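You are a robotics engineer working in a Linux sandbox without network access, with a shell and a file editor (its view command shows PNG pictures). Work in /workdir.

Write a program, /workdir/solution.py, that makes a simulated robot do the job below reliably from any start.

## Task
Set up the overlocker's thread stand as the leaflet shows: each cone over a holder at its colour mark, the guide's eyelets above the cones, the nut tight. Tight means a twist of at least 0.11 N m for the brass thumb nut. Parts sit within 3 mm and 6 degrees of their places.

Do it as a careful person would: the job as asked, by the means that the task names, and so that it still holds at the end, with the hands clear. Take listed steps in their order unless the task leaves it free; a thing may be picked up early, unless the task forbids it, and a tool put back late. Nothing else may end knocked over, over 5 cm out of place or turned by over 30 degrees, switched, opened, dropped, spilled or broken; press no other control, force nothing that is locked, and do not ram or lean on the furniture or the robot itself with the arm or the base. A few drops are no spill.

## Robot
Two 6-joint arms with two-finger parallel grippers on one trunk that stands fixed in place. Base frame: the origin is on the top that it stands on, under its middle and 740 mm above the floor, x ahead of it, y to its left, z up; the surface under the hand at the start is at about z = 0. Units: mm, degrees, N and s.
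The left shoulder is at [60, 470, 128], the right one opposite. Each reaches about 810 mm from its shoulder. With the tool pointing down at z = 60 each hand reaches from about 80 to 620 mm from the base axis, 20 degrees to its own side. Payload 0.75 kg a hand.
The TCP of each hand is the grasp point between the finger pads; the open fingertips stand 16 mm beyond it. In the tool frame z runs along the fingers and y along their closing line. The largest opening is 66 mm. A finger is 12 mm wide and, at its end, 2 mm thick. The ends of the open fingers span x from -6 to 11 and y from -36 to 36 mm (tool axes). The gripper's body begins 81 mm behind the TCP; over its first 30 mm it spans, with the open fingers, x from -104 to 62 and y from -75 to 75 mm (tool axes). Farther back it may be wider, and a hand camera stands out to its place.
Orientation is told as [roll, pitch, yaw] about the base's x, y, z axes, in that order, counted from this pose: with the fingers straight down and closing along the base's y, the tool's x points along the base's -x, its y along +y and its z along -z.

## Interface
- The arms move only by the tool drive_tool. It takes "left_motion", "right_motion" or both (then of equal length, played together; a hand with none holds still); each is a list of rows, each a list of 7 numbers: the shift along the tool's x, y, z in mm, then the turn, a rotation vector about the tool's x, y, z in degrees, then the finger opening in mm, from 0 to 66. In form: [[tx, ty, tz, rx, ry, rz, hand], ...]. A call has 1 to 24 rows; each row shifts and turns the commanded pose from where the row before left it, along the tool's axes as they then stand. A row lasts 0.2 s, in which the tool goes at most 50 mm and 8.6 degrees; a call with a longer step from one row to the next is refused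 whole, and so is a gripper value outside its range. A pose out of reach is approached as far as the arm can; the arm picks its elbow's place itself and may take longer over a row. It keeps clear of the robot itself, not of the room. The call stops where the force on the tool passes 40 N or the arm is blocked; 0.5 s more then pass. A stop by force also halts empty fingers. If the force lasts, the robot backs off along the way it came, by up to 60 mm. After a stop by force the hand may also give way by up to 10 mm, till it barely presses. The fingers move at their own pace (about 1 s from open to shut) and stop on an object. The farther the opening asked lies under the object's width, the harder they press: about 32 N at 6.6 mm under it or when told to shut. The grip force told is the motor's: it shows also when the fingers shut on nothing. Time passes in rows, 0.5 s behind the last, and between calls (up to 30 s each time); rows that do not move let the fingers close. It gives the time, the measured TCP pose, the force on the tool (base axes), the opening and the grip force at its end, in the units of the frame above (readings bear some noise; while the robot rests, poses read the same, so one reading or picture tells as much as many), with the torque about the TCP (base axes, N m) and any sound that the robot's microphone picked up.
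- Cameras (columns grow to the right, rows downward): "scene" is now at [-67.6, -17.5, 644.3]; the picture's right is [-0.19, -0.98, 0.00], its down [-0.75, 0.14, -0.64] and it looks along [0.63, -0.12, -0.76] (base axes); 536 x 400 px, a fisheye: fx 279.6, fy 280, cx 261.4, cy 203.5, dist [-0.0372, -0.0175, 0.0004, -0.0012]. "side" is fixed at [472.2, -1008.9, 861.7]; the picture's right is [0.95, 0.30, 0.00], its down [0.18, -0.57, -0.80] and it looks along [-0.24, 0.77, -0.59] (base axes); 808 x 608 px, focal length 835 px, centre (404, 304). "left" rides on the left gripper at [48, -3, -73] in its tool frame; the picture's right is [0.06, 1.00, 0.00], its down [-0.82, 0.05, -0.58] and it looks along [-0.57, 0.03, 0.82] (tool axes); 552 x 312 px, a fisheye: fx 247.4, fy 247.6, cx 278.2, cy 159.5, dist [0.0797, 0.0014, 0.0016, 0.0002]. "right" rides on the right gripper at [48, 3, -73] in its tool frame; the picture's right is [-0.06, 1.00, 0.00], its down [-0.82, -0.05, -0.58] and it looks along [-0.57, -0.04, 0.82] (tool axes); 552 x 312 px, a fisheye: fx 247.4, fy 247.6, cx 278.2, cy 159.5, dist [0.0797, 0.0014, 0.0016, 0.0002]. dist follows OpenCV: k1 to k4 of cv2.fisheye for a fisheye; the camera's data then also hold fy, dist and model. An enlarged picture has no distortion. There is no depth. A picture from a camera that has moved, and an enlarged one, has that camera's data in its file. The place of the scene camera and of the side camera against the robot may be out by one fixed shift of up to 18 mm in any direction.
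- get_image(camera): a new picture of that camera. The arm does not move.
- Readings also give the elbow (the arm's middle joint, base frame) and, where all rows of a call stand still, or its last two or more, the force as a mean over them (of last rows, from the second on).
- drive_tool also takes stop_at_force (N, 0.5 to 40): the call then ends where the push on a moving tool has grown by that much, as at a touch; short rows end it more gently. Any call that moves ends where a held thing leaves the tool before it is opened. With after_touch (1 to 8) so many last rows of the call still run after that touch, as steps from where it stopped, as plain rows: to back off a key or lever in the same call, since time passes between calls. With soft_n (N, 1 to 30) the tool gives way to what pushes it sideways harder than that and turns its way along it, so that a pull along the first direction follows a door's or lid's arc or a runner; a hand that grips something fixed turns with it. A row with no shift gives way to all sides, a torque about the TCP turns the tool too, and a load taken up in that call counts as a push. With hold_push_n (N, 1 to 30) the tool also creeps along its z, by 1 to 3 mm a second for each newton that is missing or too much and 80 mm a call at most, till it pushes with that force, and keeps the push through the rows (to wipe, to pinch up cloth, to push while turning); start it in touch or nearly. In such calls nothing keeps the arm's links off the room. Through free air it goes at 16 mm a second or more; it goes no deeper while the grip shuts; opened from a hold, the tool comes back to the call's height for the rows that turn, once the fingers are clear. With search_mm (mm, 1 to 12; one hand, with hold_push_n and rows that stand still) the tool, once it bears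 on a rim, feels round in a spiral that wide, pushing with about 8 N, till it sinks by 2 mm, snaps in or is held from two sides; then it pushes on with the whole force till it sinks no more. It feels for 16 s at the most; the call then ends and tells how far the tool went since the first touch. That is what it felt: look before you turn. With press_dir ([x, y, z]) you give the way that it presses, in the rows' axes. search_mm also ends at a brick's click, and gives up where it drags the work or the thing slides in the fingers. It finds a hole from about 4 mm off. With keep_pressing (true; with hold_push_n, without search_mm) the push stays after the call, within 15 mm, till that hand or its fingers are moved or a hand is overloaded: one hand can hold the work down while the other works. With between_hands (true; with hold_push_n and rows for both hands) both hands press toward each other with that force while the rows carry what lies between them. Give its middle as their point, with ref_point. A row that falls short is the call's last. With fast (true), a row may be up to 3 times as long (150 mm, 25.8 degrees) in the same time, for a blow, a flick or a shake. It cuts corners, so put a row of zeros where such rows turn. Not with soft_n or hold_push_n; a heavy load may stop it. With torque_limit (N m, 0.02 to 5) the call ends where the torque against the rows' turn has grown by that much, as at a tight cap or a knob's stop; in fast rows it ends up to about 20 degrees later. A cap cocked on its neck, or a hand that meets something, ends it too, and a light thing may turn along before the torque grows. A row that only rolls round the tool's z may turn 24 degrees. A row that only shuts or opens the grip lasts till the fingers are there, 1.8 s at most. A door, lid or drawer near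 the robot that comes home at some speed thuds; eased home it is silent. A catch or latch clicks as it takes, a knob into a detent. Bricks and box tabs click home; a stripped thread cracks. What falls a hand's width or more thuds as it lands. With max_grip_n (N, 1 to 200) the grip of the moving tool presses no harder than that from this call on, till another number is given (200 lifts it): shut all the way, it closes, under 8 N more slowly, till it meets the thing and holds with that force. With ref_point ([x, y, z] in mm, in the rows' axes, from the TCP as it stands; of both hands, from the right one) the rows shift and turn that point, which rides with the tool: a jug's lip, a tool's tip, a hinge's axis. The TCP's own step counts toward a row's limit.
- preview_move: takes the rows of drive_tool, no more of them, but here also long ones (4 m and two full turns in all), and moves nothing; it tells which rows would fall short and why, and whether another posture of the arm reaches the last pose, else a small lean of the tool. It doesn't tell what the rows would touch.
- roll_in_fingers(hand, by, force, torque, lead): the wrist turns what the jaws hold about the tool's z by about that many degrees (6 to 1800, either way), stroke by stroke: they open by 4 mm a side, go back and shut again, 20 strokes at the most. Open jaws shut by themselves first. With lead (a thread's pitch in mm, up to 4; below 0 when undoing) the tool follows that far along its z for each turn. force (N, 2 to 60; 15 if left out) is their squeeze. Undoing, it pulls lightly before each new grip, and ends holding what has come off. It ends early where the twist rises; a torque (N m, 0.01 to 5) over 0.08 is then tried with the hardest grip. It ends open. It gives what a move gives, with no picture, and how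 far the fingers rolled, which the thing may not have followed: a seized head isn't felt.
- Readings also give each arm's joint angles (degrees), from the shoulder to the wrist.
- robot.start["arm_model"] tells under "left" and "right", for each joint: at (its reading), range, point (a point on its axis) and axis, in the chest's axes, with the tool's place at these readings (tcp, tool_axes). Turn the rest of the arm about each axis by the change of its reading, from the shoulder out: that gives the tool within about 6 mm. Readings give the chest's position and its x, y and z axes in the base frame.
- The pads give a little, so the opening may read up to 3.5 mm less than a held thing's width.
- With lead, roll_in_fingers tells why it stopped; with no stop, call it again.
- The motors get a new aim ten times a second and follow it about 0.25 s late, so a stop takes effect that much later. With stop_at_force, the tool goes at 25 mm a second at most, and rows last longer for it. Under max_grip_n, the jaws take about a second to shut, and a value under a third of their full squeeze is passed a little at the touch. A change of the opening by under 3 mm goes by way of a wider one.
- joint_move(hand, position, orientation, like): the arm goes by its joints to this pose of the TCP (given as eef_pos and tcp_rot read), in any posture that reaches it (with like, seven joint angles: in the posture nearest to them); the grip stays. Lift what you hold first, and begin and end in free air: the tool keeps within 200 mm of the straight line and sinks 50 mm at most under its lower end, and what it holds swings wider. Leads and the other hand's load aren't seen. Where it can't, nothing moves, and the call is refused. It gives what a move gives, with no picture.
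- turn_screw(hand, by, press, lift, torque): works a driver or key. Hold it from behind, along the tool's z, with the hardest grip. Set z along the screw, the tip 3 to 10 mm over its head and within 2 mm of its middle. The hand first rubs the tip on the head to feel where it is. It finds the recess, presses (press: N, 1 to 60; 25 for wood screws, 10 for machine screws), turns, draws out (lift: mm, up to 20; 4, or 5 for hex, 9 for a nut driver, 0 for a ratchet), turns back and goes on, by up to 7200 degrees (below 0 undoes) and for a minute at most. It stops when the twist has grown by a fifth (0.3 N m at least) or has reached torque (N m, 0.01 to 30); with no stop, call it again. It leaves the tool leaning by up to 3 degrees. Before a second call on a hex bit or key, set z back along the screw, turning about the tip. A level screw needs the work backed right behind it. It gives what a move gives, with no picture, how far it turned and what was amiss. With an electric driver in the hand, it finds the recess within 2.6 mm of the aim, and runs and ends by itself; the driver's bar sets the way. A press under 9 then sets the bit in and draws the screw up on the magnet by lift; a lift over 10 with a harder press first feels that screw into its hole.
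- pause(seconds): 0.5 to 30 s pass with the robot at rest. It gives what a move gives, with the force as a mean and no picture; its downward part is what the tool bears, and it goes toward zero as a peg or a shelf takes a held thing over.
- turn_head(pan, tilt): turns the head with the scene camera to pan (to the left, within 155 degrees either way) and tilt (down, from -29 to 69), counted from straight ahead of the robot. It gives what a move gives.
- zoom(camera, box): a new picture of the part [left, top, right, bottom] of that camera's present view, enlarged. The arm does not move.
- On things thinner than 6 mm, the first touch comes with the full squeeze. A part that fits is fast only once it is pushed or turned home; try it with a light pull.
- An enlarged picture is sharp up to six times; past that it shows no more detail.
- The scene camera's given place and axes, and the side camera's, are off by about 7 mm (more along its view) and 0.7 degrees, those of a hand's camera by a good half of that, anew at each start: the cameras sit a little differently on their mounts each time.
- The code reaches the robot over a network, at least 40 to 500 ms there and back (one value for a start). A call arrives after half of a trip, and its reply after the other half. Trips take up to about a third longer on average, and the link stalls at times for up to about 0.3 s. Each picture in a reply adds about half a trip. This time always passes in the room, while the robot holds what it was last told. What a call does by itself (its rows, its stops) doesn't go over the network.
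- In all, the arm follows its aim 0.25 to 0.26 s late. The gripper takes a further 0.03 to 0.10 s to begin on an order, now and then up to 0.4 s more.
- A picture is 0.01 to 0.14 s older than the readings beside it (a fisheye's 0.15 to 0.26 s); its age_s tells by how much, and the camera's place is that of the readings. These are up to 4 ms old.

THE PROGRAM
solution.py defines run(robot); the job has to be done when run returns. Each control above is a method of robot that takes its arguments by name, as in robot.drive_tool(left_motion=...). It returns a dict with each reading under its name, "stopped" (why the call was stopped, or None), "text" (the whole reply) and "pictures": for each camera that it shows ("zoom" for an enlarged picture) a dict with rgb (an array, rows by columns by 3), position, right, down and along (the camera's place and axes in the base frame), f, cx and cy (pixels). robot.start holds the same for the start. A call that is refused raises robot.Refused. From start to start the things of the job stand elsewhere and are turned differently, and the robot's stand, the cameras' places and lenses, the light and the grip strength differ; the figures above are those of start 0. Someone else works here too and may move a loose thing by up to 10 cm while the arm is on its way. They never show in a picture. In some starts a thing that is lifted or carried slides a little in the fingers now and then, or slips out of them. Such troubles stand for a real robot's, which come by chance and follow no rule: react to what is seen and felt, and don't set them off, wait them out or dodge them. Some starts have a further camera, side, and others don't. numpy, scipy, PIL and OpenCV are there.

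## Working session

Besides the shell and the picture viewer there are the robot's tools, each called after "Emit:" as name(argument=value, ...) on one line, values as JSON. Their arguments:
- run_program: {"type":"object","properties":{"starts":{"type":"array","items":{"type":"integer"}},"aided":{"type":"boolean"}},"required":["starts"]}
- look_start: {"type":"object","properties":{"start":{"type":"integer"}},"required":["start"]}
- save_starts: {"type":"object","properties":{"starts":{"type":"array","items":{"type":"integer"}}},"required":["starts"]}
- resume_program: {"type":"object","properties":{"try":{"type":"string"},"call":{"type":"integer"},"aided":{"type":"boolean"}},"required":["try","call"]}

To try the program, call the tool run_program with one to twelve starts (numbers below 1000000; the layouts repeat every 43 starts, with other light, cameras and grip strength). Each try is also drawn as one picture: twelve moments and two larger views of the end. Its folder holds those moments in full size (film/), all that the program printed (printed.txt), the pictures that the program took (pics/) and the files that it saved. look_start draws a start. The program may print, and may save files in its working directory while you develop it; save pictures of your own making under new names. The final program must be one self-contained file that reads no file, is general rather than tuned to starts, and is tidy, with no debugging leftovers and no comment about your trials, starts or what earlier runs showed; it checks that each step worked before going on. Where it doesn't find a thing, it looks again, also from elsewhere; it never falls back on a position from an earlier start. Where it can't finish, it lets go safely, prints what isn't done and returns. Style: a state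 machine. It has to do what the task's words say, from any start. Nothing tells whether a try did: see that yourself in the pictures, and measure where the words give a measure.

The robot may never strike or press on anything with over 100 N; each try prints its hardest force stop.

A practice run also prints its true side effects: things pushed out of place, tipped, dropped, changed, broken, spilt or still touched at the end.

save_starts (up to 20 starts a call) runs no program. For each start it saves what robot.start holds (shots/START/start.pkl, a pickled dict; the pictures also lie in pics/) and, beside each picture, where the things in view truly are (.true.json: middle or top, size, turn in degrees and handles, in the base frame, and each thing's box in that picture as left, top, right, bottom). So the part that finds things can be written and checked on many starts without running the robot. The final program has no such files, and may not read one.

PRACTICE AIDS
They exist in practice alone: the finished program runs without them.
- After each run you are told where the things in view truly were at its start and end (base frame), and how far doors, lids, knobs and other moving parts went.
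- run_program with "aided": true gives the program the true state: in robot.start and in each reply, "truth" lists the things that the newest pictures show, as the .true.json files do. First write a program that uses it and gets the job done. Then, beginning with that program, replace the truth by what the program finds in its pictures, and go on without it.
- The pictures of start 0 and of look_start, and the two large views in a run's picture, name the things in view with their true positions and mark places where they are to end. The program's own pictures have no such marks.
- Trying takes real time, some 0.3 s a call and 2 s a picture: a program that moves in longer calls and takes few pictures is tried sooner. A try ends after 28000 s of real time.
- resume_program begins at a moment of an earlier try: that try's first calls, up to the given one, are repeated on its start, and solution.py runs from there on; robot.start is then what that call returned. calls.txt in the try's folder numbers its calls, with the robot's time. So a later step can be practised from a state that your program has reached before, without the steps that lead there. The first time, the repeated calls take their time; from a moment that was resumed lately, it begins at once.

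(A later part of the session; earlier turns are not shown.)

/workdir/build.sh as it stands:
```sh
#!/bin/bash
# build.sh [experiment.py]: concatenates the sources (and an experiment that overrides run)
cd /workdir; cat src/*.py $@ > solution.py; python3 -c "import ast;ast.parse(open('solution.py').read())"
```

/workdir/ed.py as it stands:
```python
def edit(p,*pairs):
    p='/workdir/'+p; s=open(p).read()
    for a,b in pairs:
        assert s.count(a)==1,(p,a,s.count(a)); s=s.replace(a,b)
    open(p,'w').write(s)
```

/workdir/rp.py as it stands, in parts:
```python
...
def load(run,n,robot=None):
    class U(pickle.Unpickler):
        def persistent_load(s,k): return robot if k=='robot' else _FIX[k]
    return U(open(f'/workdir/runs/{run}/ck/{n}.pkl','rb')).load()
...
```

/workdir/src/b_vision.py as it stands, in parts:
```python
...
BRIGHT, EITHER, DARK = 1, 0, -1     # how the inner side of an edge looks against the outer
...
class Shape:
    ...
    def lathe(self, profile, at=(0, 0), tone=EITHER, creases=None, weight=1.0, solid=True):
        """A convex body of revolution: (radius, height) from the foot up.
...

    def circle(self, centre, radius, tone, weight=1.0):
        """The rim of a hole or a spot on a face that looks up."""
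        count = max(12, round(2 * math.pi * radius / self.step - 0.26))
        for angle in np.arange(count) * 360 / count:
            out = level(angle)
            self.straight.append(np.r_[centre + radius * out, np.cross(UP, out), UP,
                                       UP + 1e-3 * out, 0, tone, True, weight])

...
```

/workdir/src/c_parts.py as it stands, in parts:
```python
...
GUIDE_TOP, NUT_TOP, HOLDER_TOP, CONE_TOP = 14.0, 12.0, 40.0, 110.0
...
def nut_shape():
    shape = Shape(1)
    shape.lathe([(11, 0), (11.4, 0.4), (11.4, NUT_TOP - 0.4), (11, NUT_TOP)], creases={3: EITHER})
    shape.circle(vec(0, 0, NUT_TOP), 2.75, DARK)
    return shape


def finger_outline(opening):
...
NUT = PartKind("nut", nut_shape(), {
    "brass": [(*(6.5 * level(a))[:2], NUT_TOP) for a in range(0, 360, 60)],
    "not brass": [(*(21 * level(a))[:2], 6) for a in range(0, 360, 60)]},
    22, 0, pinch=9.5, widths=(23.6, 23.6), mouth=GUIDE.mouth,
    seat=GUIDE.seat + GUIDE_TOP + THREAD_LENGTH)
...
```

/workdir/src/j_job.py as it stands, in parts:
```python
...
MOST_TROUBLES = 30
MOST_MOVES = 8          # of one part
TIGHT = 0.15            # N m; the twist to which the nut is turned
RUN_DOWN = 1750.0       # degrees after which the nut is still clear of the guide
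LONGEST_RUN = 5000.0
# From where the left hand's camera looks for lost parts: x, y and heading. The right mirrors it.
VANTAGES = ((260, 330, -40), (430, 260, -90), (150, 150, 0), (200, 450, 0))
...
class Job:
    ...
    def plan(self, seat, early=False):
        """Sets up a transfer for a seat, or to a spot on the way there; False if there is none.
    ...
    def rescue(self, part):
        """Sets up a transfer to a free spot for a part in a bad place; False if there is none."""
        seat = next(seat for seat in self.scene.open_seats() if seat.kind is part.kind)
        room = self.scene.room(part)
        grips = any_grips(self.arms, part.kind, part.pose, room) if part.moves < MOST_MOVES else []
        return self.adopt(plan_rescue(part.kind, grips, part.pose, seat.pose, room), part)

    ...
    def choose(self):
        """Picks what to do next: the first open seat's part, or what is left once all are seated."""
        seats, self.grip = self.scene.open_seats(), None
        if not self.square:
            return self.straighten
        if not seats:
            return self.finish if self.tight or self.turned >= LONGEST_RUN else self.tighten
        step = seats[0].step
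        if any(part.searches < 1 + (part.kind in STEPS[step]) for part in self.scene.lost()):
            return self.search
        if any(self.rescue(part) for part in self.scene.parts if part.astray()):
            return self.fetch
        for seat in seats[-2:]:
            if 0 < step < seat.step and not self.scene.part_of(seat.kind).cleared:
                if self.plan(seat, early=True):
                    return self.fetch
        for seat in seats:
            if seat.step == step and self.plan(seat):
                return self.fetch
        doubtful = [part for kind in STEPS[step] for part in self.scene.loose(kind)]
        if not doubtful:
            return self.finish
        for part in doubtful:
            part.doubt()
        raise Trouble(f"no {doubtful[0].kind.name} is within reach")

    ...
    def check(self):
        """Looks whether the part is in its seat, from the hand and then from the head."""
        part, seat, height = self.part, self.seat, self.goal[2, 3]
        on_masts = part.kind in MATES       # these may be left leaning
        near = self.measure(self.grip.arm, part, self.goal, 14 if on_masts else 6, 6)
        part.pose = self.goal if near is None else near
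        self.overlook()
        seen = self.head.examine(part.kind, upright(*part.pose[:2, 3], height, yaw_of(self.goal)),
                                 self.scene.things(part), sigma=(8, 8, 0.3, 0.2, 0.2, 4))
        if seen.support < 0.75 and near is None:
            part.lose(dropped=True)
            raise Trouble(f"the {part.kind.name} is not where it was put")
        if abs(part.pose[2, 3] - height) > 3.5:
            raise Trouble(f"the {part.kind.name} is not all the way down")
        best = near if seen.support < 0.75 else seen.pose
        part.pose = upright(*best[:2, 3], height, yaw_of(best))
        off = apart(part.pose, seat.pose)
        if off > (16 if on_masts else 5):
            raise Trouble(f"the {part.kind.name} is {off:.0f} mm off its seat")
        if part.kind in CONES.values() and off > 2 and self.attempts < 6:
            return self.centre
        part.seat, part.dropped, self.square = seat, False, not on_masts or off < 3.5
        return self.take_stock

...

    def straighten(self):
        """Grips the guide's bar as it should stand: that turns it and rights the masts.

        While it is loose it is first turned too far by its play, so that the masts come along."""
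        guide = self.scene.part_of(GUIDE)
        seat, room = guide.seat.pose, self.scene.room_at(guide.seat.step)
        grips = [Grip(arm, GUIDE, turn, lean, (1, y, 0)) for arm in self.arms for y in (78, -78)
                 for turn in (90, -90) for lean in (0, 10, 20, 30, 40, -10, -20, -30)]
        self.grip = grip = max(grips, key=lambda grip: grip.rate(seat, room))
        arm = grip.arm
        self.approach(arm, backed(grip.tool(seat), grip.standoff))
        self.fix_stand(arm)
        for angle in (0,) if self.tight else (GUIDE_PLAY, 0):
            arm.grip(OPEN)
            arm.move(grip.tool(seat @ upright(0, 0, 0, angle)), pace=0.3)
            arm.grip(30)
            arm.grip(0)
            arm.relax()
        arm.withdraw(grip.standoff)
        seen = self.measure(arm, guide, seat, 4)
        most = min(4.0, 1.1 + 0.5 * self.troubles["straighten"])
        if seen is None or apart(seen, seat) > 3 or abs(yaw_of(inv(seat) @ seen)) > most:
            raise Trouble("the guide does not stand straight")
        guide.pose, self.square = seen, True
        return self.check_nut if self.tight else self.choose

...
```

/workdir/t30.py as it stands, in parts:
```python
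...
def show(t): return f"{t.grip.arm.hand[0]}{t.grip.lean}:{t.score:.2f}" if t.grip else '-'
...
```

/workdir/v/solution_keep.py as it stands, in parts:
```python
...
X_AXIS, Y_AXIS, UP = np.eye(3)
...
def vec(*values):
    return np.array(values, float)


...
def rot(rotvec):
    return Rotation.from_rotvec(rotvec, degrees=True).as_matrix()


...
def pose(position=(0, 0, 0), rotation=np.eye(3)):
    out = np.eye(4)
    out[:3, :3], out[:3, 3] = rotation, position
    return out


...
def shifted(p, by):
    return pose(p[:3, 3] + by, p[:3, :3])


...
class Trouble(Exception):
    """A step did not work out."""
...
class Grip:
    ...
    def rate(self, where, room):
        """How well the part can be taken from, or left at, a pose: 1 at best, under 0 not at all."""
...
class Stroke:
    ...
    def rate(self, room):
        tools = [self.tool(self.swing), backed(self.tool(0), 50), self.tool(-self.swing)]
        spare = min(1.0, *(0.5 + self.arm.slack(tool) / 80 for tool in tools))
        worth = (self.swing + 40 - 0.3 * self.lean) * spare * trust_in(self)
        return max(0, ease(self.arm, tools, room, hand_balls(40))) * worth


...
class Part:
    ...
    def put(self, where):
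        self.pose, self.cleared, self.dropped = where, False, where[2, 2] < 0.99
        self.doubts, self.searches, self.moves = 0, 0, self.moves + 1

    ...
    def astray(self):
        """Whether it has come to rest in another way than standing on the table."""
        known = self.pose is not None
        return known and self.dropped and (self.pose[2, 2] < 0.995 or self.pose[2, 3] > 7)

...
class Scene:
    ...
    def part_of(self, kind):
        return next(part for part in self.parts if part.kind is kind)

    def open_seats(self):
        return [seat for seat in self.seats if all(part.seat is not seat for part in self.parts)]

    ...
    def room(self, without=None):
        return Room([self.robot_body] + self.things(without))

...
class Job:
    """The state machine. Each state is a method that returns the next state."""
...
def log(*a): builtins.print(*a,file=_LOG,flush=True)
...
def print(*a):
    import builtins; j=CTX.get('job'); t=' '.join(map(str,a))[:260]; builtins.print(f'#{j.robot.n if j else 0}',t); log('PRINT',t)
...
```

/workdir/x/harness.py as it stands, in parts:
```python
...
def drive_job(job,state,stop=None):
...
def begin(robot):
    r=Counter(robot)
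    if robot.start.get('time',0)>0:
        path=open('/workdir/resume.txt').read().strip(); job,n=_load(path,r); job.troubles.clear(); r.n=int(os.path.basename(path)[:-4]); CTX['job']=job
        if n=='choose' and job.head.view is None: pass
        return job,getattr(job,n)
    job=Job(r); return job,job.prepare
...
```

```bash
cd /workdir; cat src/g_hand.py rp.py; sed -n 200,355p src/b_vision.py
```

```text
# -------------------------------------------------------------------------- the hand cameras

class Sight:
    """An enlarged picture from a hand's camera while the arm rests."""

    def __init__(self, arm, points):
        """It shows the points, which are given in the table's frame."""
        self.arm = arm
        seen = apply(inv(arm.tool @ arm.mount), points)
        least = np.clip(20000 / norm(seen.mean(0)), 110, 300)
        ahead = seen[seen[:, 2] >= min(10, seen[:, 2].max())]
        self.view = zoom_on(arm.robot, arm.hand, arm.lens, ahead, least)
        before = arm.q
        arm.read(arm.robot.pause(seconds=0.5))
        self.q, self.opening = (before + arm.q) / 2, arm.opening

    @property
    def tool(self):
        return self.arm.tool_at(self.q)

    @property
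    def camera(self):
        return self.tool @ self.arm.mount

    def covers(self, things):
        back = inv(self.camera)
        fingers = finger_solids(self.opening), inv(self.arm.mount)
        return [fingers] + [(shape, back @ at) for shape, at in things]

    def find(self, shape, guess, sigma, near, things=()):
        """Fits a shape near a guess, setting out from the best of the poses near."""
        covers, back = self.covers(things), inv(self.camera)
        fits = [fit(shape, [self.view], back @ guess, sigma, covers, start=start)
                for start in search(shape, [self.view], back @ near, covers, blur=2)]
        best = max(fits, key=lambda f: f.support, default=Fit(back @ guess))
        best.pose = self.camera @ best.pose
        return best

    def fix_fingers(self):
        """Calibrates the camera's mount on the fingertips."""
        shape, guess = finger_outline(self.opening), inv(self.arm.told_mount)
        spans = [(2, 1)] * 3 if self.arm.finger_fits else [(11, 1), (11, 1), (10, 2)]
        near = inv(self.arm.mount) @ twists(grid(*spans))
        fits = [fit(shape, [self.view], guess, (5, 5, 5, 0.4, 0.4, 0.4), start=start)
                for start in search(shape, [self.view], near, blur=2, keep=8, apart=2)]
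        best = max(fits, key=lambda f: f.support, default=None)
        if best is None or best.support < 0.85:
            return False
        self.arm.finger_fits.append(best)
        self.arm.calibrate()
        return True

    def fix_stand(self, shape, stand, things):
        """Calibrates the arm on the stand, so that it is truest in its present posture."""
        guess, covers = inv(self.camera) @ stand, self.covers(things)
        span = (9, 3.5, 2)[min(len(self.arm.sightings), 2)]
        turns = np.pad(grid((span, 0.7), (span, 0.7), (span // 3 * 2, 3)), ((0, 0), (3, 0)))
        sigma = (30, 30, 30, 6, 6, 6) if len(self.arm.sightings) < 3 else (4, 4, 4, 1, 1, 1)
        starts = search(shape, [self.view], twists(turns) @ guess, covers, blur=2.5, keep=4, apart=4)
        fits = [fit(shape, [self.view], guess, sigma, covers, (10, 6, 4, 2.5, 2), start)
                for start in starts]
        best = max(fits, key=lambda f: f.support * math.sqrt(f.count), default=None)
        if best is None or best.support < 0.68 or best.count < 60:
            return False
        self.arm.sightings.append((self.q, inv(best.pose), stand, best.information))
        self.arm.calibrate()
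        return True


# offline replay helpers
from dev import *
import types,os,re
_m=types.ModuleType('sol'); sys.modules['sol']=_m
for _n,_c in list(globals().items()):
    if isinstance(_c,type): setattr(_m,_n,_c)
_FIX={n:v for n,v in globals().items() if isinstance(v,(Kind,Shape))}; _FIX.update({'c'+k:v for k,v in CONES.items()})
_FIX.update({f'{n}_lying{i}':f for n,v in _FIX.items() if isinstance(v,PartKind) for i,f in enumerate(v.fallen)})
_FIX.update({'s'+n:v.shape for n,v in _FIX.items() if isinstance(v,Kind)})
_FIX.update({'mate'+k.name:v for k,v in MATES.items()})
def load(run,n,robot=None):
    class U(pickle.Unpickler):
        def persistent_load(s,k): return robot if k=='robot' else _FIX[k]
    return U(open(f'/workdir/runs/{run}/ck/{n}.pkl','rb')).load()
def cks(run): return sorted(int(f[:-4]) for f in os.listdir(f'/workdir/runs/{run}/ck'))
def pictures(run,what='zoom'):
    calls=[int(l.split()[0]) for l in open(f'/workdir/runs/{run}/calls.txt') if l.split()[-1]==('zoom' if what=='zoom' else 'get_image')]
    files=sorted(glob.glob(f'/workdir/runs/{run}/pics/*_{what}.png'),key=lambda f:int(os.path.basename(f).split('_')[0]))
    files=[f for f in files if not os.path.basename(f).startswith('000')]
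    return dict(zip(calls[::-1],[f[:-4] for f in files][::-1]))
def sight(arm,path):
    s=Sight.__new__(Sight); s.arm=arm; s.view=View(loadpic(path)); s.q=arm.q; s.opening=arm.opening; return s

class Posed(Shape):
    """A shape at a pose in another frame."""

    def __init__(self, shape, at):
        super().__init__()
        self.shape, self.at = shape, at
        for normals, offsets in shape.solids:
            normals = normals @ at[:3, :3].T
            self.solid(normals, offsets + normals @ at[:3, 3])

    def edges(self, eye):
        rows, turn = self.shape.edges(apply(inv(self.at), eye)), self.at[:3, :3].T
        return np.c_[apply(self.at, rows[:, :3]), rows[:, 3:6] @ turn, rows[:, 6:9] @ turn, rows[:, 9:]]


class Silhouette(Shape):
    """A shape that hides all that is in line with it, even what lies before it."""

    def hides(self, eye, points, margin):
        return super().hides(eye, eye + 4 * (points - eye), margin + 1.5)


class Fit:
    """A fitted pose, with the share of the expected edges that the pictures show there."""

    def __init__(self, where, support=0.0, count=0, information=None):
        self.pose, self.support, self.count, self.information = where, support, count, information


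def visible_edges(shape, where, covers, margin):
    """The edges of a shape at a pose in the camera's frame, less those hidden by the covers."""
    eye = inv(where)[:3, 3]
    rows = shape.edges(eye)
    index = np.flatnonzero(rows[:, 10] > 0)
    rows = rows[index]
    lifted = rows[:, :3] + 0.4 * unit(rows[:, 6:9]) + 1.5 * unit(eye - rows[:, :3])
    shown = ~shape.hides(eye, lifted, -0.1)
    points = apply(where, rows[:, :3])
    for cover, at in covers:
        back = inv(at)
        shown &= ~cover.hides(back[:3, 3], apply(back, points), margin)
    shown &= points[:, 2] > 15
    return rows[shown], index[shown]


def image_edges(view, rows, where):
    """Pixel, outward normal and tangent in a view of each edge sample."""
    pixel = view.project(apply(where, rows[:, :3]))
    tangent = unit(view.project(apply(where, rows[:, :3] + 0.1 * rows[:, 3:6])) - pixel)
    normal = np.c_[-tangent[:, 1], tangent[:, 0]]
    out = view.project(apply(where, rows[:, :3] + 0.1 * unit(rows[:, 6:9]))) - pixel
    return pixel, normal * np.where(np.sum(normal * out, 1) < 0, -1, 1)[:, None], tangent


def edge_strength(step, tone):
    """How well a colour step from inside to outside agrees with the tone of an edge."""
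    agrees = (tone == EITHER) | (step[..., 2] * tone < 0)
    return np.linalg.norm(step, axis=-1) * agrees


def match_edges(view, rows, where, reach):
    """For each sample the pixel of the nearest fitting edge within reach, and its strength."""
    pixel, normal, tangent = image_edges(view, rows, where)
    offsets = np.arange(-reach - 1.5, reach + 1.6, 0.5)
    grid = pixel[:, None] + offsets[:, None] * normal[:, None]
    profile = sum(view.sample(view.tones, grid + k * tangent[:, None]) for k in (-1.2, 0, 1.2)) / 3
    height = edge_strength((profile[:, 4:] - profile[:, :-4]) / 2, rows[:, 9:10])
    strength = height[:, 1:-1] / profile[:, 3:-3].mean(2)
    offsets = offsets[2:-2]
    left, mid, right = height[:, :-2], height[:, 1:-1], height[:, 2:]
    merit = np.sqrt(strength) * ((mid >= left) & (mid > right)) / (1 + (offsets[1:-1] / reach) ** 2)
    best, each = merit.argmax(1), np.arange(len(rows))
    left, mid, right = left[each, best], mid[each, best], right[each, best]
    fine = 0.25 * (left - right) / np.minimum(left - 2 * mid + right, -1e-9)
    found = pixel + (offsets[best + 1] + np.clip(fine, -0.5, 0.5))[:, None] * normal
    return found, strength[each, best] * (merit[each, best] > 0), view.contains(pixel)


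def fit(shape, views, guess, sigma, covers=(), reaches=(8, 4, 2.5, 2), start=None):
    """Refines a shape's pose in the camera's frame on views taken from one place.

    sigma is how far the shape may be off the guess, along and about its own axes."""
    prior = np.diag(1 / np.array(sigma, float) ** 2)
    where = guess if start is None else start
    for reach in reaches:
        rows, _ = visible_edges(shape, where, covers, 1.0 + reach / 4)
        parts, expected = [], 0.0
        for view in views if len(rows) else ():
            found, strength, inside = match_edges(view, rows, where, reach)
            good = inside & (strength > 0.012)
            parts.append(np.c_[rows[good, :6], view.rays(found[good]), strength[good],
                               rows[good, 10], np.full(good.sum(), view.f[0])])
            expected += rows[inside, 10].sum()
        if sum(map(len, parts)) < 8:
            return Fit(where)
        point, tangent, ray, rest = np.split(np.concatenate(parts), [3, 6, 9], axis=1)
        strength, worth, focal = rest.T
        trust = np.minimum(strength / 0.06, 1) * worth
        for width in np.geomspace(reach, max(0.5, reach / 5), 5):
            plane = unit(np.cross(ray @ where[:3, :3], tangent))
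            sight = point - inv(where)[:3, 3]
            scale = focal / np.linalg.norm(sight, axis=1)
            miss = np.sum(plane * sight, 1) * scale
            slope = np.c_[plane, np.radians(np.cross(point, plane))] * scale[:, None]
            weight = trust / (1 + (miss / width) ** 2) ** 2 / max(1.0, reach / 3) ** 2
            information = slope.T @ (slope * weight[:, None]) + prior
            pull = slope.T @ (weight * miss) + prior @ untwist(inv(guess) @ where)
            where = where @ twist(-np.linalg.solve(information, pull))
    close = np.abs(miss) < np.clip(focal / 500, 0.9, 1.5)
    support = np.sum((np.minimum(strength / 0.03, 1) * worth)[close]) / expected
    return Fit(where, float(support), int(close.sum()), information)


def search(shape, views, candidates, covers=(), blur=1.5, keep=3, apart=3.0):
    """The best few of many nearby poses in the camera's frame, by the edges under their outline."""
    candidates = np.asarray(candidates)
    middle = candidates[len(candidates) // 2]
    rows, _ = visible_edges(shape, middle, covers, 2.0)
    if len(rows) < 8:
        return []
    rows = rows[::1 + len(rows) // 220]
    points = np.einsum("cij,nj->cni", candidates[:, :3, :3], rows[:, :3]) + candidates[:, None, :3, 3]
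    score = np.zeros(len(candidates))
    for view in views:
        _, normal, _ = image_edges(view, rows, middle)
        soft = np.log(cv2.GaussianBlur(view.tones, (0, 0), blur))
        pixels, reach = view.project(points), 1.2 * blur * normal
        step = view.sample(soft, pixels + reach) - view.sample(soft, pixels - reach)
        strength = edge_strength(step, rows[:, 9])
        score += (strength / (strength + 0.25) * view.contains(pixels)) @ rows[:, 10]
    best = []
    for i in np.argsort(-score)[:400]:
        if all(np.abs(points[i] - points[j]).max() > apart for j in best):
            best.append(i)
            if len(best) == keep:
                break
    return list(candidates[best])


def around(where, pivot, offsets):
    """Poses near where: shifted and turned by offsets in the frame pivot."""
    return pivot @ twists(offsets) @ inv(pivot) @ where


def grid(*spans):
    """All combinations of offsets, for (half range, step) pairs."""
    return np.array(list(itertools.product(
        *(np.arange(-round(half / step), round(half / step) + 1) * step for half, step in spans))))


def sliding(span, step, turn=0.0, turn_step=1.0):
    """The twists of a thing that is slid and turned on the table."""
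    return grid((span, step), (span, step), (0, 1), (0, 1), (0, 1), (turn, turn_step))
```

```bash
cd /workdir; for r in 050_start158 036_start24 047_start136; do echo == $r; grep -E "fetch NUT|PRINT|sNUT|matenut" runs/$r/log.txt | cut -c1-170; done; echo; grep -l "fetch NUT" runs/0[345]*/log.txt | while read f; do awk '/ fetch /{k=$5} /PRINT.*(left the tool|not in the fingers|slid)/{if(k=="NUT")print FILENAME, $0}' $f | cut -c1-120; done
```

```text
== 050_start158
PRINT fetch: the holder is not where it was
#229 t388 r733 fetch NUT left lean 0 turn -87 from [426. 157.   0.] to [170.  25.   0.] RELAY axis [0. 0. 1.] -> [0. 0. 1.] pinch [0.  0.  9.5]
   find#233 sNUT 0.82 n148 [-0.79 -0.14  1.22  0.24  0.03 -0.06]
PRINT carry: stopped in row 9 (left hand): the held thing left the tool; the commanded pose is now the measured one
#251 t427 r782 fetch NUT left lean 0 turn -34 from [375. 177.   0.] to [170.  25.   0.] RELAY axis [0. 0. 1.] -> [0. 0. 1.] pinch [0.  0.  9.5]
   find#255 sNUT 0.74 n134 [-0.39  0.04  0.8   0.09 -0.06 -0.  ]
   find#264 sNUT 0.75 n95 [ 0.51 -0.29  0.55  0.43  0.    0.  ]
PRINT carry: stopped in row 10 (right hand): the held thing left the tool; the commanded pose is now the measured one
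#669 t1162 r1669 fetch NUT right lean 8 turn 90 from [170.  25.   0.] to [356. -44. 195.] 
   find#674 sNUT 0.88 n160 [-0.88  1.14  1.48 -0.22 -0.   -0.  ]
   find#683 sNUT 0.79 n91 [-0.06  0.22 -0.19 -0.09  0.49  0.  ]
   find#687 matenut 0.92 n215 [ 1.87  1.86 -1.11 -1.23  0.65 -0.25]
   find#756 sNUT 0.86 n148 [ 1.1  -2.63 -3.14 -0.57 -0.15  0.04]
   find#784 matenut 0.93 n252 [ 1.04 -0.46  0.2  -0.17  0.39 -0.67]
   find#892 matenut 0.90 n254 [ 1.54  1.03 -0.04 -0.7   0.65 -0.81]
PRINT end t2016 calls 1041 seated 12 troubles {'fetch': 1, 'carry': 2}
== 036_start24
PRINT carry: the holder is not in the fingers
PRINT carry: the holder is not in the fingers
#259 t452 r503 fetch NUT left lean 4 turn -51 from [484.  78.   0.] to [170. -50.   0.] RELAY axis [0. 0. 1.] -> [0. 0. 1.] pinch [0.  0.  9.5]
   find#264 sNUT 0.83 n150 [ 0.78 -0.76 -0.71  0.22  0.32 -0.01]
   find#275 sNUT 0.89 n107 [ 0.24 -0.1  -0.24  0.52 -0.01  0.  ]
PRINT carry: the teal cone is not in the fingers
PRINT carry: the red cone is not in the fingers
PRINT check: the red cone is not where it was put
PRINT carry: stopped in row 8 (right hand): the held thing left the tool; the commanded pose is now the measured one
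#740 t1305 r1767 fetch NUT right lean 0 turn 102 from [170. -50.   0.] to [ 362. -103.  195.] 
   find#745 sNUT 0.79 n142 [-0.4  -0.78  0.37 -0.02 -0.22  0.03]
PRINT carry: the nut is not in the fingers
   find#766 sNUT 0.28 n57 [ 3.71 -6.83 -1.19  0.01 -0.03  0.07]
PRINT check: the nut is not where it was put
#785 t1366 r1907 fetch NUT left lean 90 turn 0 from [196.  42.   9.] to [144.  81.  11.] RELAY axis [0.8  0.6  0.04] -> [ 0.21 -0.98  0.  ] pinch [0. 0. 7.]
   find#789 sNUT 0.86 n83 [-1.21  0.44 -0.99 -0.28  0.13 -0.06]
   find#799 sNUT 0.95 n54 [-0.15  0.15  0.68  0.75  1.69  0.  ]
#811 t1436 r1983 fetch NUT right lean -36 turn 180 from [144.  81.  11.] to [120. -25.   0.] RELAY axis [ 0.21 -0.98  0.  ] -> [0. 0. 1.] pinch [0. 0. 7.]
   find#816 sNUT 0.76 n138 [-0.49  1.19  1.34 -1.96  1.13  0.16]
   find#831 sNUT 0.59 n72 [ 1.23  0.06 -0.07  0.31  0.41 -0.  ]
   find#833 sNUT 0.69 n99 [ 0.65  0.27 -1.58  1.21  4.32 -0.85]
#845 t1508 r2086 fetch NUT right lean 4 turn 280 from [120. -25.   0.] to [ 362. -103.  195.] 
   find#850 sNUT 0.78 n141 [ 0.98 -1.26  0.11  0.32 -0.18 -0.01]
   find#861 sNUT 0.76 n95 [ 0.03  0.01 -0.29  0.61 -0.39  0.  ]
   find#865 matenut 0.91 n203 [ 0.04 -0.79  1.17 -0.24  0.4   0.02]
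   find#884 sNUT 0.81 n119 [-0.4   1.02 -5.29  0.4  -0.05  0.08]
PRINT check: the nut is not all the way down
#892 t1591 r2200 fetch NUT right lean 4 turn -80 from [ 362. -104.  190.] to [ 362. -103.  195.] 
   find#896 sNUT 0.82 n119 [-0.15 -0.5  -0.22  0.14 -0.04  0.01]
   find#904 sNUT 0.77 n90 [ 0.17 -0.96 -0.14  0.24 -0.04 -0.  ]
   find#908 matenut 0.95 n221 [-0.17 -1.13  1.23 -0.2   0.31 -0.12]
   find#924 sNUT 0.69 n119 [ 0.2   2.17 -1.84 -0.16  0.06  0.02]
   find#945 matenut 0.84 n209 [ 0.48  1.33 -0.03 -0.7   0.18 -0.2 ]
   find#1046 matenut 0.88 n237 [-0.19 -0.45  0.08 -0.49 -0.45  0.01]
PRINT end t2341 calls 1195 seated 12 troubles {'carry': 6, 'check': 3}
== 047_start136
#518 t756 r854 fetch NUT left lean 8 turn -50 from [511. 231.   0.] to [362.  49. 195.] 
   find#522 sNUT 0.84 n151 [ 0.1   1.19  0.39  0.03  0.19 -0.  ]
   find#534 sNUT 0.92 n103 [-0.11  0.02  0.31  0.05 -0.03  0.  ]
   find#538 matenut 0.91 n247 [-0.06 -0.14  0.74 -0.11  0.15  0.38]
   find#560 sNUT 0.81 n133 [ 1.01 -0.39 -2.46  0.29  0.33 -3.01]
   find#568 matenut 0.90 n282 [ 1.34 -0.7  -0.84 -0.02  0.56  0.09]
   find#669 matenut 0.71 n217 [ 0.05 -0.1   0.71  0.41  0.07  0.1 ]
   find#718 sNUT 0.76 n127 [-0.02  0.15 -0.66 -0.11  0.08 -0.  ]
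PRINT The thread stand is set up.
PRINT end t1139 calls 719 seated 12 troubles {}

runs/036_start18/log.txt PRINT carry: the nut is not in the fingers
runs/036_start22/log.txt PRINT carry: the nut is not in the fingers
runs/036_start24/log.txt PRINT carry: the nut is not in the fingers
runs/036_start43/log.txt PRINT carry: the nut is not in the fingers
runs/036_start49/log.txt PRINT carry: the nut is not in the fingers
runs/036_start49/log.txt PRINT fetch: the nut is not in the fingers
runs/039_start55/log.txt PRINT carry: stopped in row 1 (left hand): the held thing left the tool; the commanded pose is 
runs/050_start158/log.txt PRINT carry: stopped in row 9 (left hand): the held thing left the tool; the commanded pose is
runs/053_start184/log.txt PRINT carry: stopped in row 9 (left hand): the held thing left the tool; the commanded pose is
```

```bash
cd /workdir; python3 - <<'E'
from ed import edit
edit('src/b_vision.py',
('''    def circle(self, centre, radius, tone, weight=1.0):
        """The rim of a hole or a spot on a face that looks up."""''',
'''    def circle(self, centre, radius, tone, face=UP):
        """The rim of a hole or a spot on a face that looks up or down."""'''),
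('''np.cross(UP, out), UP,
                                       UP + 1e-3 * out, 0, tone, True, weight])''',
'''np.cross(UP, out), face,
                                       face + 1e-3 * out, 0, tone, True, 1.0])'''))
edit('src/c_parts.py',
('''    shape.lathe([(11, 0), (11.4, 0.4), (11.4, NUT_TOP - 0.4), (11, NUT_TOP)], creases={3: EITHER})
    shape.circle(vec(0, 0, NUT_TOP), 2.75, DARK)
''','''    shape.lathe([(11, 0), (11.4, 0.4), (11.4, NUT_TOP - 0.4), (11, NUT_TOP)],
                creases={0: EITHER, 3: EITHER})
    shape.circle(vec(0, 0, NUT_TOP), 2.75, DARK)
    shape.circle(vec(0, 0, 0), 2.75, DARK, -UP)
'''))
edit('src/j_job.py',
('MOST_MOVES = 8          # of one part','MOST_MOVES = 14         # of one part'),
('LONGEST_RUN = 5000.0\n','LONGEST_RUN = 3200.0    # degrees after which a nut that runs on its thread has long been tight\n'),
('''            return self.finish if self.tight or self.turned >= LONGEST_RUN else self.tighten
''','''            if self.tight:
                return self.finish
            return self.tighten if self.turned < LONGEST_RUN else self.turn_over
'''),
('if abs(part.pose[2, 3] - height) > 3.5:','if part.pose[2, 3] > height + 3.5:'),
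('''    def straighten(self):
''','''    def turn_over(self):
        """A nut that only spins is upside down, which does not show. From now on it counts as that,
        so it is taken off and stood up like any fallen part."""
        nut = self.scene.part_of(NUT)
        nut.pose = nut.pose @ pose(NUT_TOP * UP, rot(180 * X_AXIS))
        nut.seat, nut.dropped, self.turned = None, True, 0.0
        raise Trouble("the thread does not take the nut")

    def straighten(self):
'''))
E
grep -n "circle(" src/*.py; ./build.sh; cat > t87.py <<'E'
from rp import *
import time
runs=sys.argv[1:]
for run in runs:
    L=[l for l in open(f'/workdir/runs/{run}/log.txt') if l.rstrip().endswith(' tighten')]
    n=int(L[-1].split()[0][1:]); job,_=load(run,n)
    nut=job.scene.part_of(NUT); nut.pose=shifted(nut.seat.pose,-5*UP)
    try: job.turn_over()
    except Trouble: pass
    out=[]; t=time.time()
    for i in range(6):
        seat=job.scene.open_seats()[0]
        ok=job.rescue(nut) if nut.astray() else job.plan(seat)
        if not ok: out.append('FAIL'); break
        g=job.grip; room=job.scene.room(nut)
        out.append(f"{g.arm.hand[0]}{g.lean} {g.rate(nut.pose,room):.2f}/{g.rate(job.goal,room):.2f} ->{job.goal[:3,3].round().astype(int).tolist()} z{job.goal[2,2]:.0f}")
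        nut.put(job.goal)
        if job.seat: break
    print(run,job.scene.stand[:2,3].round(),out,f'{time.time()-t:.0f}s',flush=True)
E
(python3 t87.py $(ls runs | grep -E "^053") > v/a.txt 2>&1 &  python3 t87.py $(ls runs | grep -E "^047") > v/b.txt 2>&1; wait); cat v/a.txt v/b.txt
```

```text
src/b_vision.py:114:    def circle(self, centre, radius, tone, face=UP):
src/c_parts.py:23:        shape.circle(vec(7, y, PLATE_TOP + 0.3), 3.7, DARK)
src/c_parts.py:49:    shape.circle(vec(0, 0, HOLDER_TOP), 3.5, DARK)
src/c_parts.py:58:    shape.circle(vec(0, 0, CONE_TOP), 7.9, DARK)
src/c_parts.py:86:        shape.circle(vec(PIN_X, y, 9), 2.8, EITHER)
src/c_parts.py:95:    shape.circle(vec(0, 0, NUT_TOP), 2.75, DARK)
src/c_parts.py:96:    shape.circle(vec(0, 0, 0), 2.75, DARK, -UP)
053_start179 [356.  55.] ['l135 0.34/0.38 ->[148, 230, 11] z-0', 'l-45 0.29/0.17 ->[145, 225, 0] z1', 'l8 0.82/0.80 ->[356, 55, 195] z1'] 3s
053_start180 [302. -54.] ['r135 0.33/0.38 ->[419, -231, 11] z0', 'r-45 0.15/0.15 ->[420, -250, 0] z1', 'r4 0.92/0.92 ->[302, -54, 195] z1'] 4s
053_start181 [ 294. -102.] ['r135 0.35/0.38 ->[420, -206, 11] z0', 'r90 0.94/1.00 ->[94, -181, 11] z0', 'r45 0.34/0.23 ->[95, -175, 0] z1', 'r0 1.00/1.00 ->[294, -102, 195] z1'] 5s
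053_start182 [251.  -8.] ['r135 0.33/0.38 ->[99, -229, 11] z0', 'r-45 0.29/0.17 ->[70, -325, 0] z1', 'r-45 0.27/0.27 ->[70, -275, 0] z1', 'r8 0.82/0.83 ->[251, -8, 195] z1'] 14s
053_start183 [350.   7.] ['l135 0.32/0.38 ->[90, 103, 11] z-0', 'r-45 0.16/0.17 ->[120, -175, 0] z1', 'r16 0.63/0.62 ->[350, 7, 195] z1'] 3s
053_start184 [ 347. -152.] ['r135 0.35/0.38 ->[65, -129, 11] z0', 'r45 0.30/0.23 ->[70, -125, 0] z1', 'r0 1.00/1.00 ->[347, -152, 195] z1'] 3s
053_start185 [ 351. -148.] ['r144 0.40/0.22 ->[65, -104, 11] z0', 'r45 0.30/0.23 ->[70, -100, 0] z1', 'r0 1.00/1.00 ->[351, -148, 195] z1'] 3s
053_start186 [360.  -7.] ['r135 0.32/0.38 ->[173, -180, 11] z0', 'l-36 0.24/0.32 ->[170, 50, 0] z1', 'l16 0.63/0.62 ->[360, -7, 195] z1'] 4s
053_start187 [362.   9.] ['l135 0.32/0.38 ->[198, 180, 11] z-0', 'l45 0.30/0.23 ->[195, 175, 0] z1', 'l16 0.63/0.55 ->[362, 9, 195] z1'] 3s
053_start188 [351.  96.] ['l135 0.35/0.38 ->[148, 255, 11] z-0', 'l45 0.30/0.23 ->[145, 250, 0] z1', 'l0 1.00/1.00 ->[351, 96, 195] z1'] 4s
053_start189 [356. -54.] ['r135 0.34/0.38 ->[197, -231, 11] z0', 'r45 0.30/0.23 ->[170, -225, 0] z1', 'r8 0.82/0.82 ->[356, -54, 195] z1'] 3s
053_start190 [356. -43.] ['r135 0.34/0.38 ->[289, -274, 11] z0', 'r45 0.30/0.23 ->[295, -275, 0] z1', 'r8 0.82/0.82 ->[356, -43, 195] z1'] 3s
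047_start136 [362.  49.] ['l135 0.34/0.38 ->[197, 206, 11] z-0', 'l45 0.30/0.23 ->[195, 225, 0] z1', 'l8 0.82/0.80 ->[362, 49, 195] z1'] 3s
047_start137 [300. -53.] ['l144 0.34/0.22 ->[264, 175, 11] z0', 'l-45 0.17/0.17 ->[220, 300, 0] z1', 'l0 1.00/0.96 ->[120, 50, 0] z1', 'r4 0.88/0.92 ->[300, -53, 195] z1'] 4s
047_start138 [ 303. -113.] ['r135 0.35/0.38 ->[419, -256, 11] z0', 'r45 0.30/0.23 ->[420, -275, 0] z1', 'r0 1.00/1.00 ->[303, -113, 195] z1'] 3s
047_start139 [246.   5.] ['r144 0.37/0.22 ->[346, -181, 11] z0', 'r45 0.13/0.23 ->[345, -175, 0] z1', 'r8 0.82/0.83 ->[246, 5, 195] z1'] 3s
047_start140 [360.  -9.] ['r135 0.32/0.38 ->[90, -103, 11] z0', 'r-45 0.21/0.17 ->[120, -200, 0] z1', 'r16 0.63/0.62 ->[360, -9, 195] z1'] 3s
047_start141 [ 361. -153.] ['r135 0.35/0.38 ->[468, -331, 11] z0', 'r45 0.20/0.23 ->[470, -325, 0] z1', 'r0 1.00/1.00 ->[361, -153, 195] z1'] 4s
047_start143 [348.  17.] ['l135 0.32/0.38 ->[65, 129, 11] z-0', 'l45 0.30/0.23 ->[70, 125, 0] z1', 'l16 0.63/0.63 ->[348, 17, 195] z1'] 4s
047_start146 [356. -58.] ['r135 0.34/0.38 ->[197, -231, 11] z0', 'r45 0.30/0.23 ->[195, -250, 0] z1', 'r8 0.82/0.82 ->[356, -58, 195] z1'] 3s
047_start150 [251. -51.] ['r144 0.37/0.22 ->[371, -156, 11] z0', 'l45 0.13/0.23 ->[345, -50, 0] z1', 'r0 1.00/1.00 ->[251, -51, 195] z1'] 4s
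047_start151 [350. -36.] ['r135 0.34/0.38 ->[173, -180, 11] z0', 'l-36 0.24/0.36 ->[145, 125, 0] z1', 'r12 0.71/0.76 ->[350, -36, 195] z1'] 2s
047_start152 [353. -47.] ['r135 0.34/0.38 ->[289, -274, 11] z0', 'r45 0.30/0.23 ->[320, -275, 0] z1', 'r8 0.82/0.74 ->[353, -47, 195] z1'] 3s
047_start153 [353. -99.] ['r135 0.35/0.38 ->[444, -256, 11] z0', 'r99 0.63/0.82 ->[364, -352, 11] z0', 'r45 0.34/0.23 ->[370, -350, 0] z1', 'r0 1.00/1.00 ->[353, -99, 195] z1'] 5s
```

```bash
cd /workdir; ls runs/053_start184/ck | sort -n | tail -12 | tr '\n' ' '; echo /workdir/runs/053_start184/ck/708.pkl > resume.txt; ./build.sh x/harness.py
```

```text
627.pkl 644.pkl 650.pkl 654.pkl 666.pkl 682.pkl 688.pkl 708.pkl 796.pkl 816.pkl 969.pkl 989.pkl 
```

Emit:
resume_program(try="053_start184", call=708)

```text
start 184: the program ran to its end; ended at 1598 s after 252 calls; force stops 0; side effects: none; picture: runs/055_start184/film.png
truly, at the start (base frame, mm): white cone holder middle [218.0, 81.0, 20.0], turned -142.0 degrees; white cone holder middle [222.0, 243.0, 20.0], turned -148.0 degrees; white cone holder middle [296.0, 91.0, 20.0], turned 3.0 degrees; white cone holder middle [333.0, 247.0, 20.0], turned -48.0 degrees; yellow thread cone middle [499.0, -540.0, 55.0], turned 42.0 degrees; teal thread cone middle [217.0, -360.0, 55.0], turned 55.0 degrees; black thread cone middle [202.0, -510.0, 55.0], turned -110.0 degrees; red thread cone middle [377.0, -431.0, 55.0], turned 118.0 degrees; silver lower mast middle [440.0, 185.0, 59.0], turned -90.0 degrees; black upper mast middle [440.0, 115.0, 53.0], turned -90.0 degrees; grey thread guide middle [449.0, -220.0, 7.0], turned -82.0 degrees; brass thumb nut middle [512.0, 65.0, 6.0], turned -43.0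 degrees; leaflet middle [633.0, -241.0, 133.0], turned -87.0 degrees
truly, at the end (base frame, mm): white cone holder middle [295.0, -268.0, 36.0], turned -162.0 degrees; white cone holder middle [294.0, -33.0, 36.0], turned -159.0 degrees; white cone holder middle [295.0, -190.0, 36.0], turned -16.0 degrees; white cone holder middle [295.0, -112.0, 36.0], turned -78.0 degrees; yellow thread cone middle [294.0, -34.0, 71.0], turned 115.0 degrees; teal thread cone middle [294.0, -112.0, 71.0], turned 77.0 degrees; black thread cone middle [294.0, -190.0, 71.0], turned -9.0 degrees; red thread cone middle [294.0, -268.0, 71.0], turned 153.0 degrees; silver lower mast middle [355.0, -150.0, 71.0], turned -90.0 degrees; black upper mast middle [363.0, -5.0, 22.0], turned 41.0 degrees; grey thread guide middle [447.0, -220.0, 7.0], turned -82.0 degrees; brass thumb nut middle [441.0, -137.0, 11.0], turned 176.0 degrees; leaflet middle [633.0, -241.0, 133.0], turned -87.0 degrees
#715 tighten: the fingers miss the nut
#744 straighten: the guide does not stand straight
#771 straighten: the guide does not stand straight
#798 straighten: the guide does not stand straight
#825 straighten: the guide does not stand straight
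#852 straighten: the guide does not stand straight
#879 straighten: the guide does not stand straight
#906 straighten: the guide does not stand straight
#933 straighten: the guide does not stand straight
#960 straighten: the guide does not stand straight
#960 end t1597 calls 960 seated 12 troubles {'tighten': 1, 'straighten': 9}
```

```bash
cd /workdir; cat x/short.py; cat x/drop.py; cat build.sh
```

```text
_begin=begin
def run(robot):
    CTX['views']=True
    job,state=_begin(robot); _chk=Job.check
    def check(s):
        r=_chk(s); CTX['stop']=True; return r
    check.__name__='check'; Job.check=check
    drive_job(job,state)


# ---- development: let go of some parts on purpose, at random places, to exercise the recovery
_carry=Job.carry
def carry(s):
    if 'rng' not in s.__dict__:
        s.rng=np.random.default_rng(int(abs(s.scene.stand[0,3]*1000+s.scene.stand[1,3]*77))%100000)
        s.drops={id(p) and i for i,p in enumerate(s.scene.parts) if s.rng.random()<SHARE[p.kind.name.split()[-1]]}
    i=s.scene.parts.index(s.part)
    if i in s.drops and s.seat:
        s.drops.remove(i); arm=s.grip.arm; share=s.rng.uniform(0,1)
        b=s.carrying_at(s.part.kind.mouth+HOVER); a=arm.tool
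        corners=[a]+find_route(arm,b,s.scene.room(s.part),np.r_[hand_balls(arm.opening),np.c_[apply(s.held,s.part.kind.outline),np.ones(len(s.part.kind.outline))]])
        tools=arm.route(corners); n=max(2,int(share*len(tools)))
        aims=arm.aims_for(arm.joints_for(tools[:n+2]))
        if len(aims)>4: arm.drive(aims[:-4])
        log('DROP',s.part.kind.name,f'share {share:.2f}',(arm.tool@s.held)[:3,3].round())
        with contextlib.suppress(Stopped): arm.drive(aims[-4:],min(OPEN,arm.opening+12))
        arm.grip(OPEN); arm.grip(0); s.confirm_hold()
    return _carry(s)
Job.carry=carry
SHARE={'holder':.25,'cone':.3,'mast':.5,'guide':.5,'nut':.5}
def run(robot):
    CTX.update(views=True,most=14,limit=3000)
    drive_job(*begin(robot))
#!/bin/bash
# build.sh [experiment.py]: concatenates the sources (and an experiment that overrides run)
cd /workdir; cat src/*.py $@ > solution.py; python3 -c "import ast;ast.parse(open('solution.py').read())"
```

```bash
cd /workdir; cat > x/flip.py <<'E'


# ---- development: turn the nut upside down first, and leave out the holders and cones
_calibrate=Job.calibrate
def calibrate(s):
    r=_calibrate(s); nut=s.scene.part_of(NUT)
    s.scene.seats=[seat for seat in s.scene.seats if seat.step>1]
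    if nut.pose is not None:
        nut.pose=nut.pose@pose(NUT_TOP*UP,rot(180*X_AXIS)); nut.dropped=True
    return r
Job.calibrate=calibrate
def run(robot):
    CTX.update(views=True,most=8,limit=3300)
    drive_job(*begin(robot))
E
./build.sh x/harness.py x/flip.py
```

```text
(no output)
```

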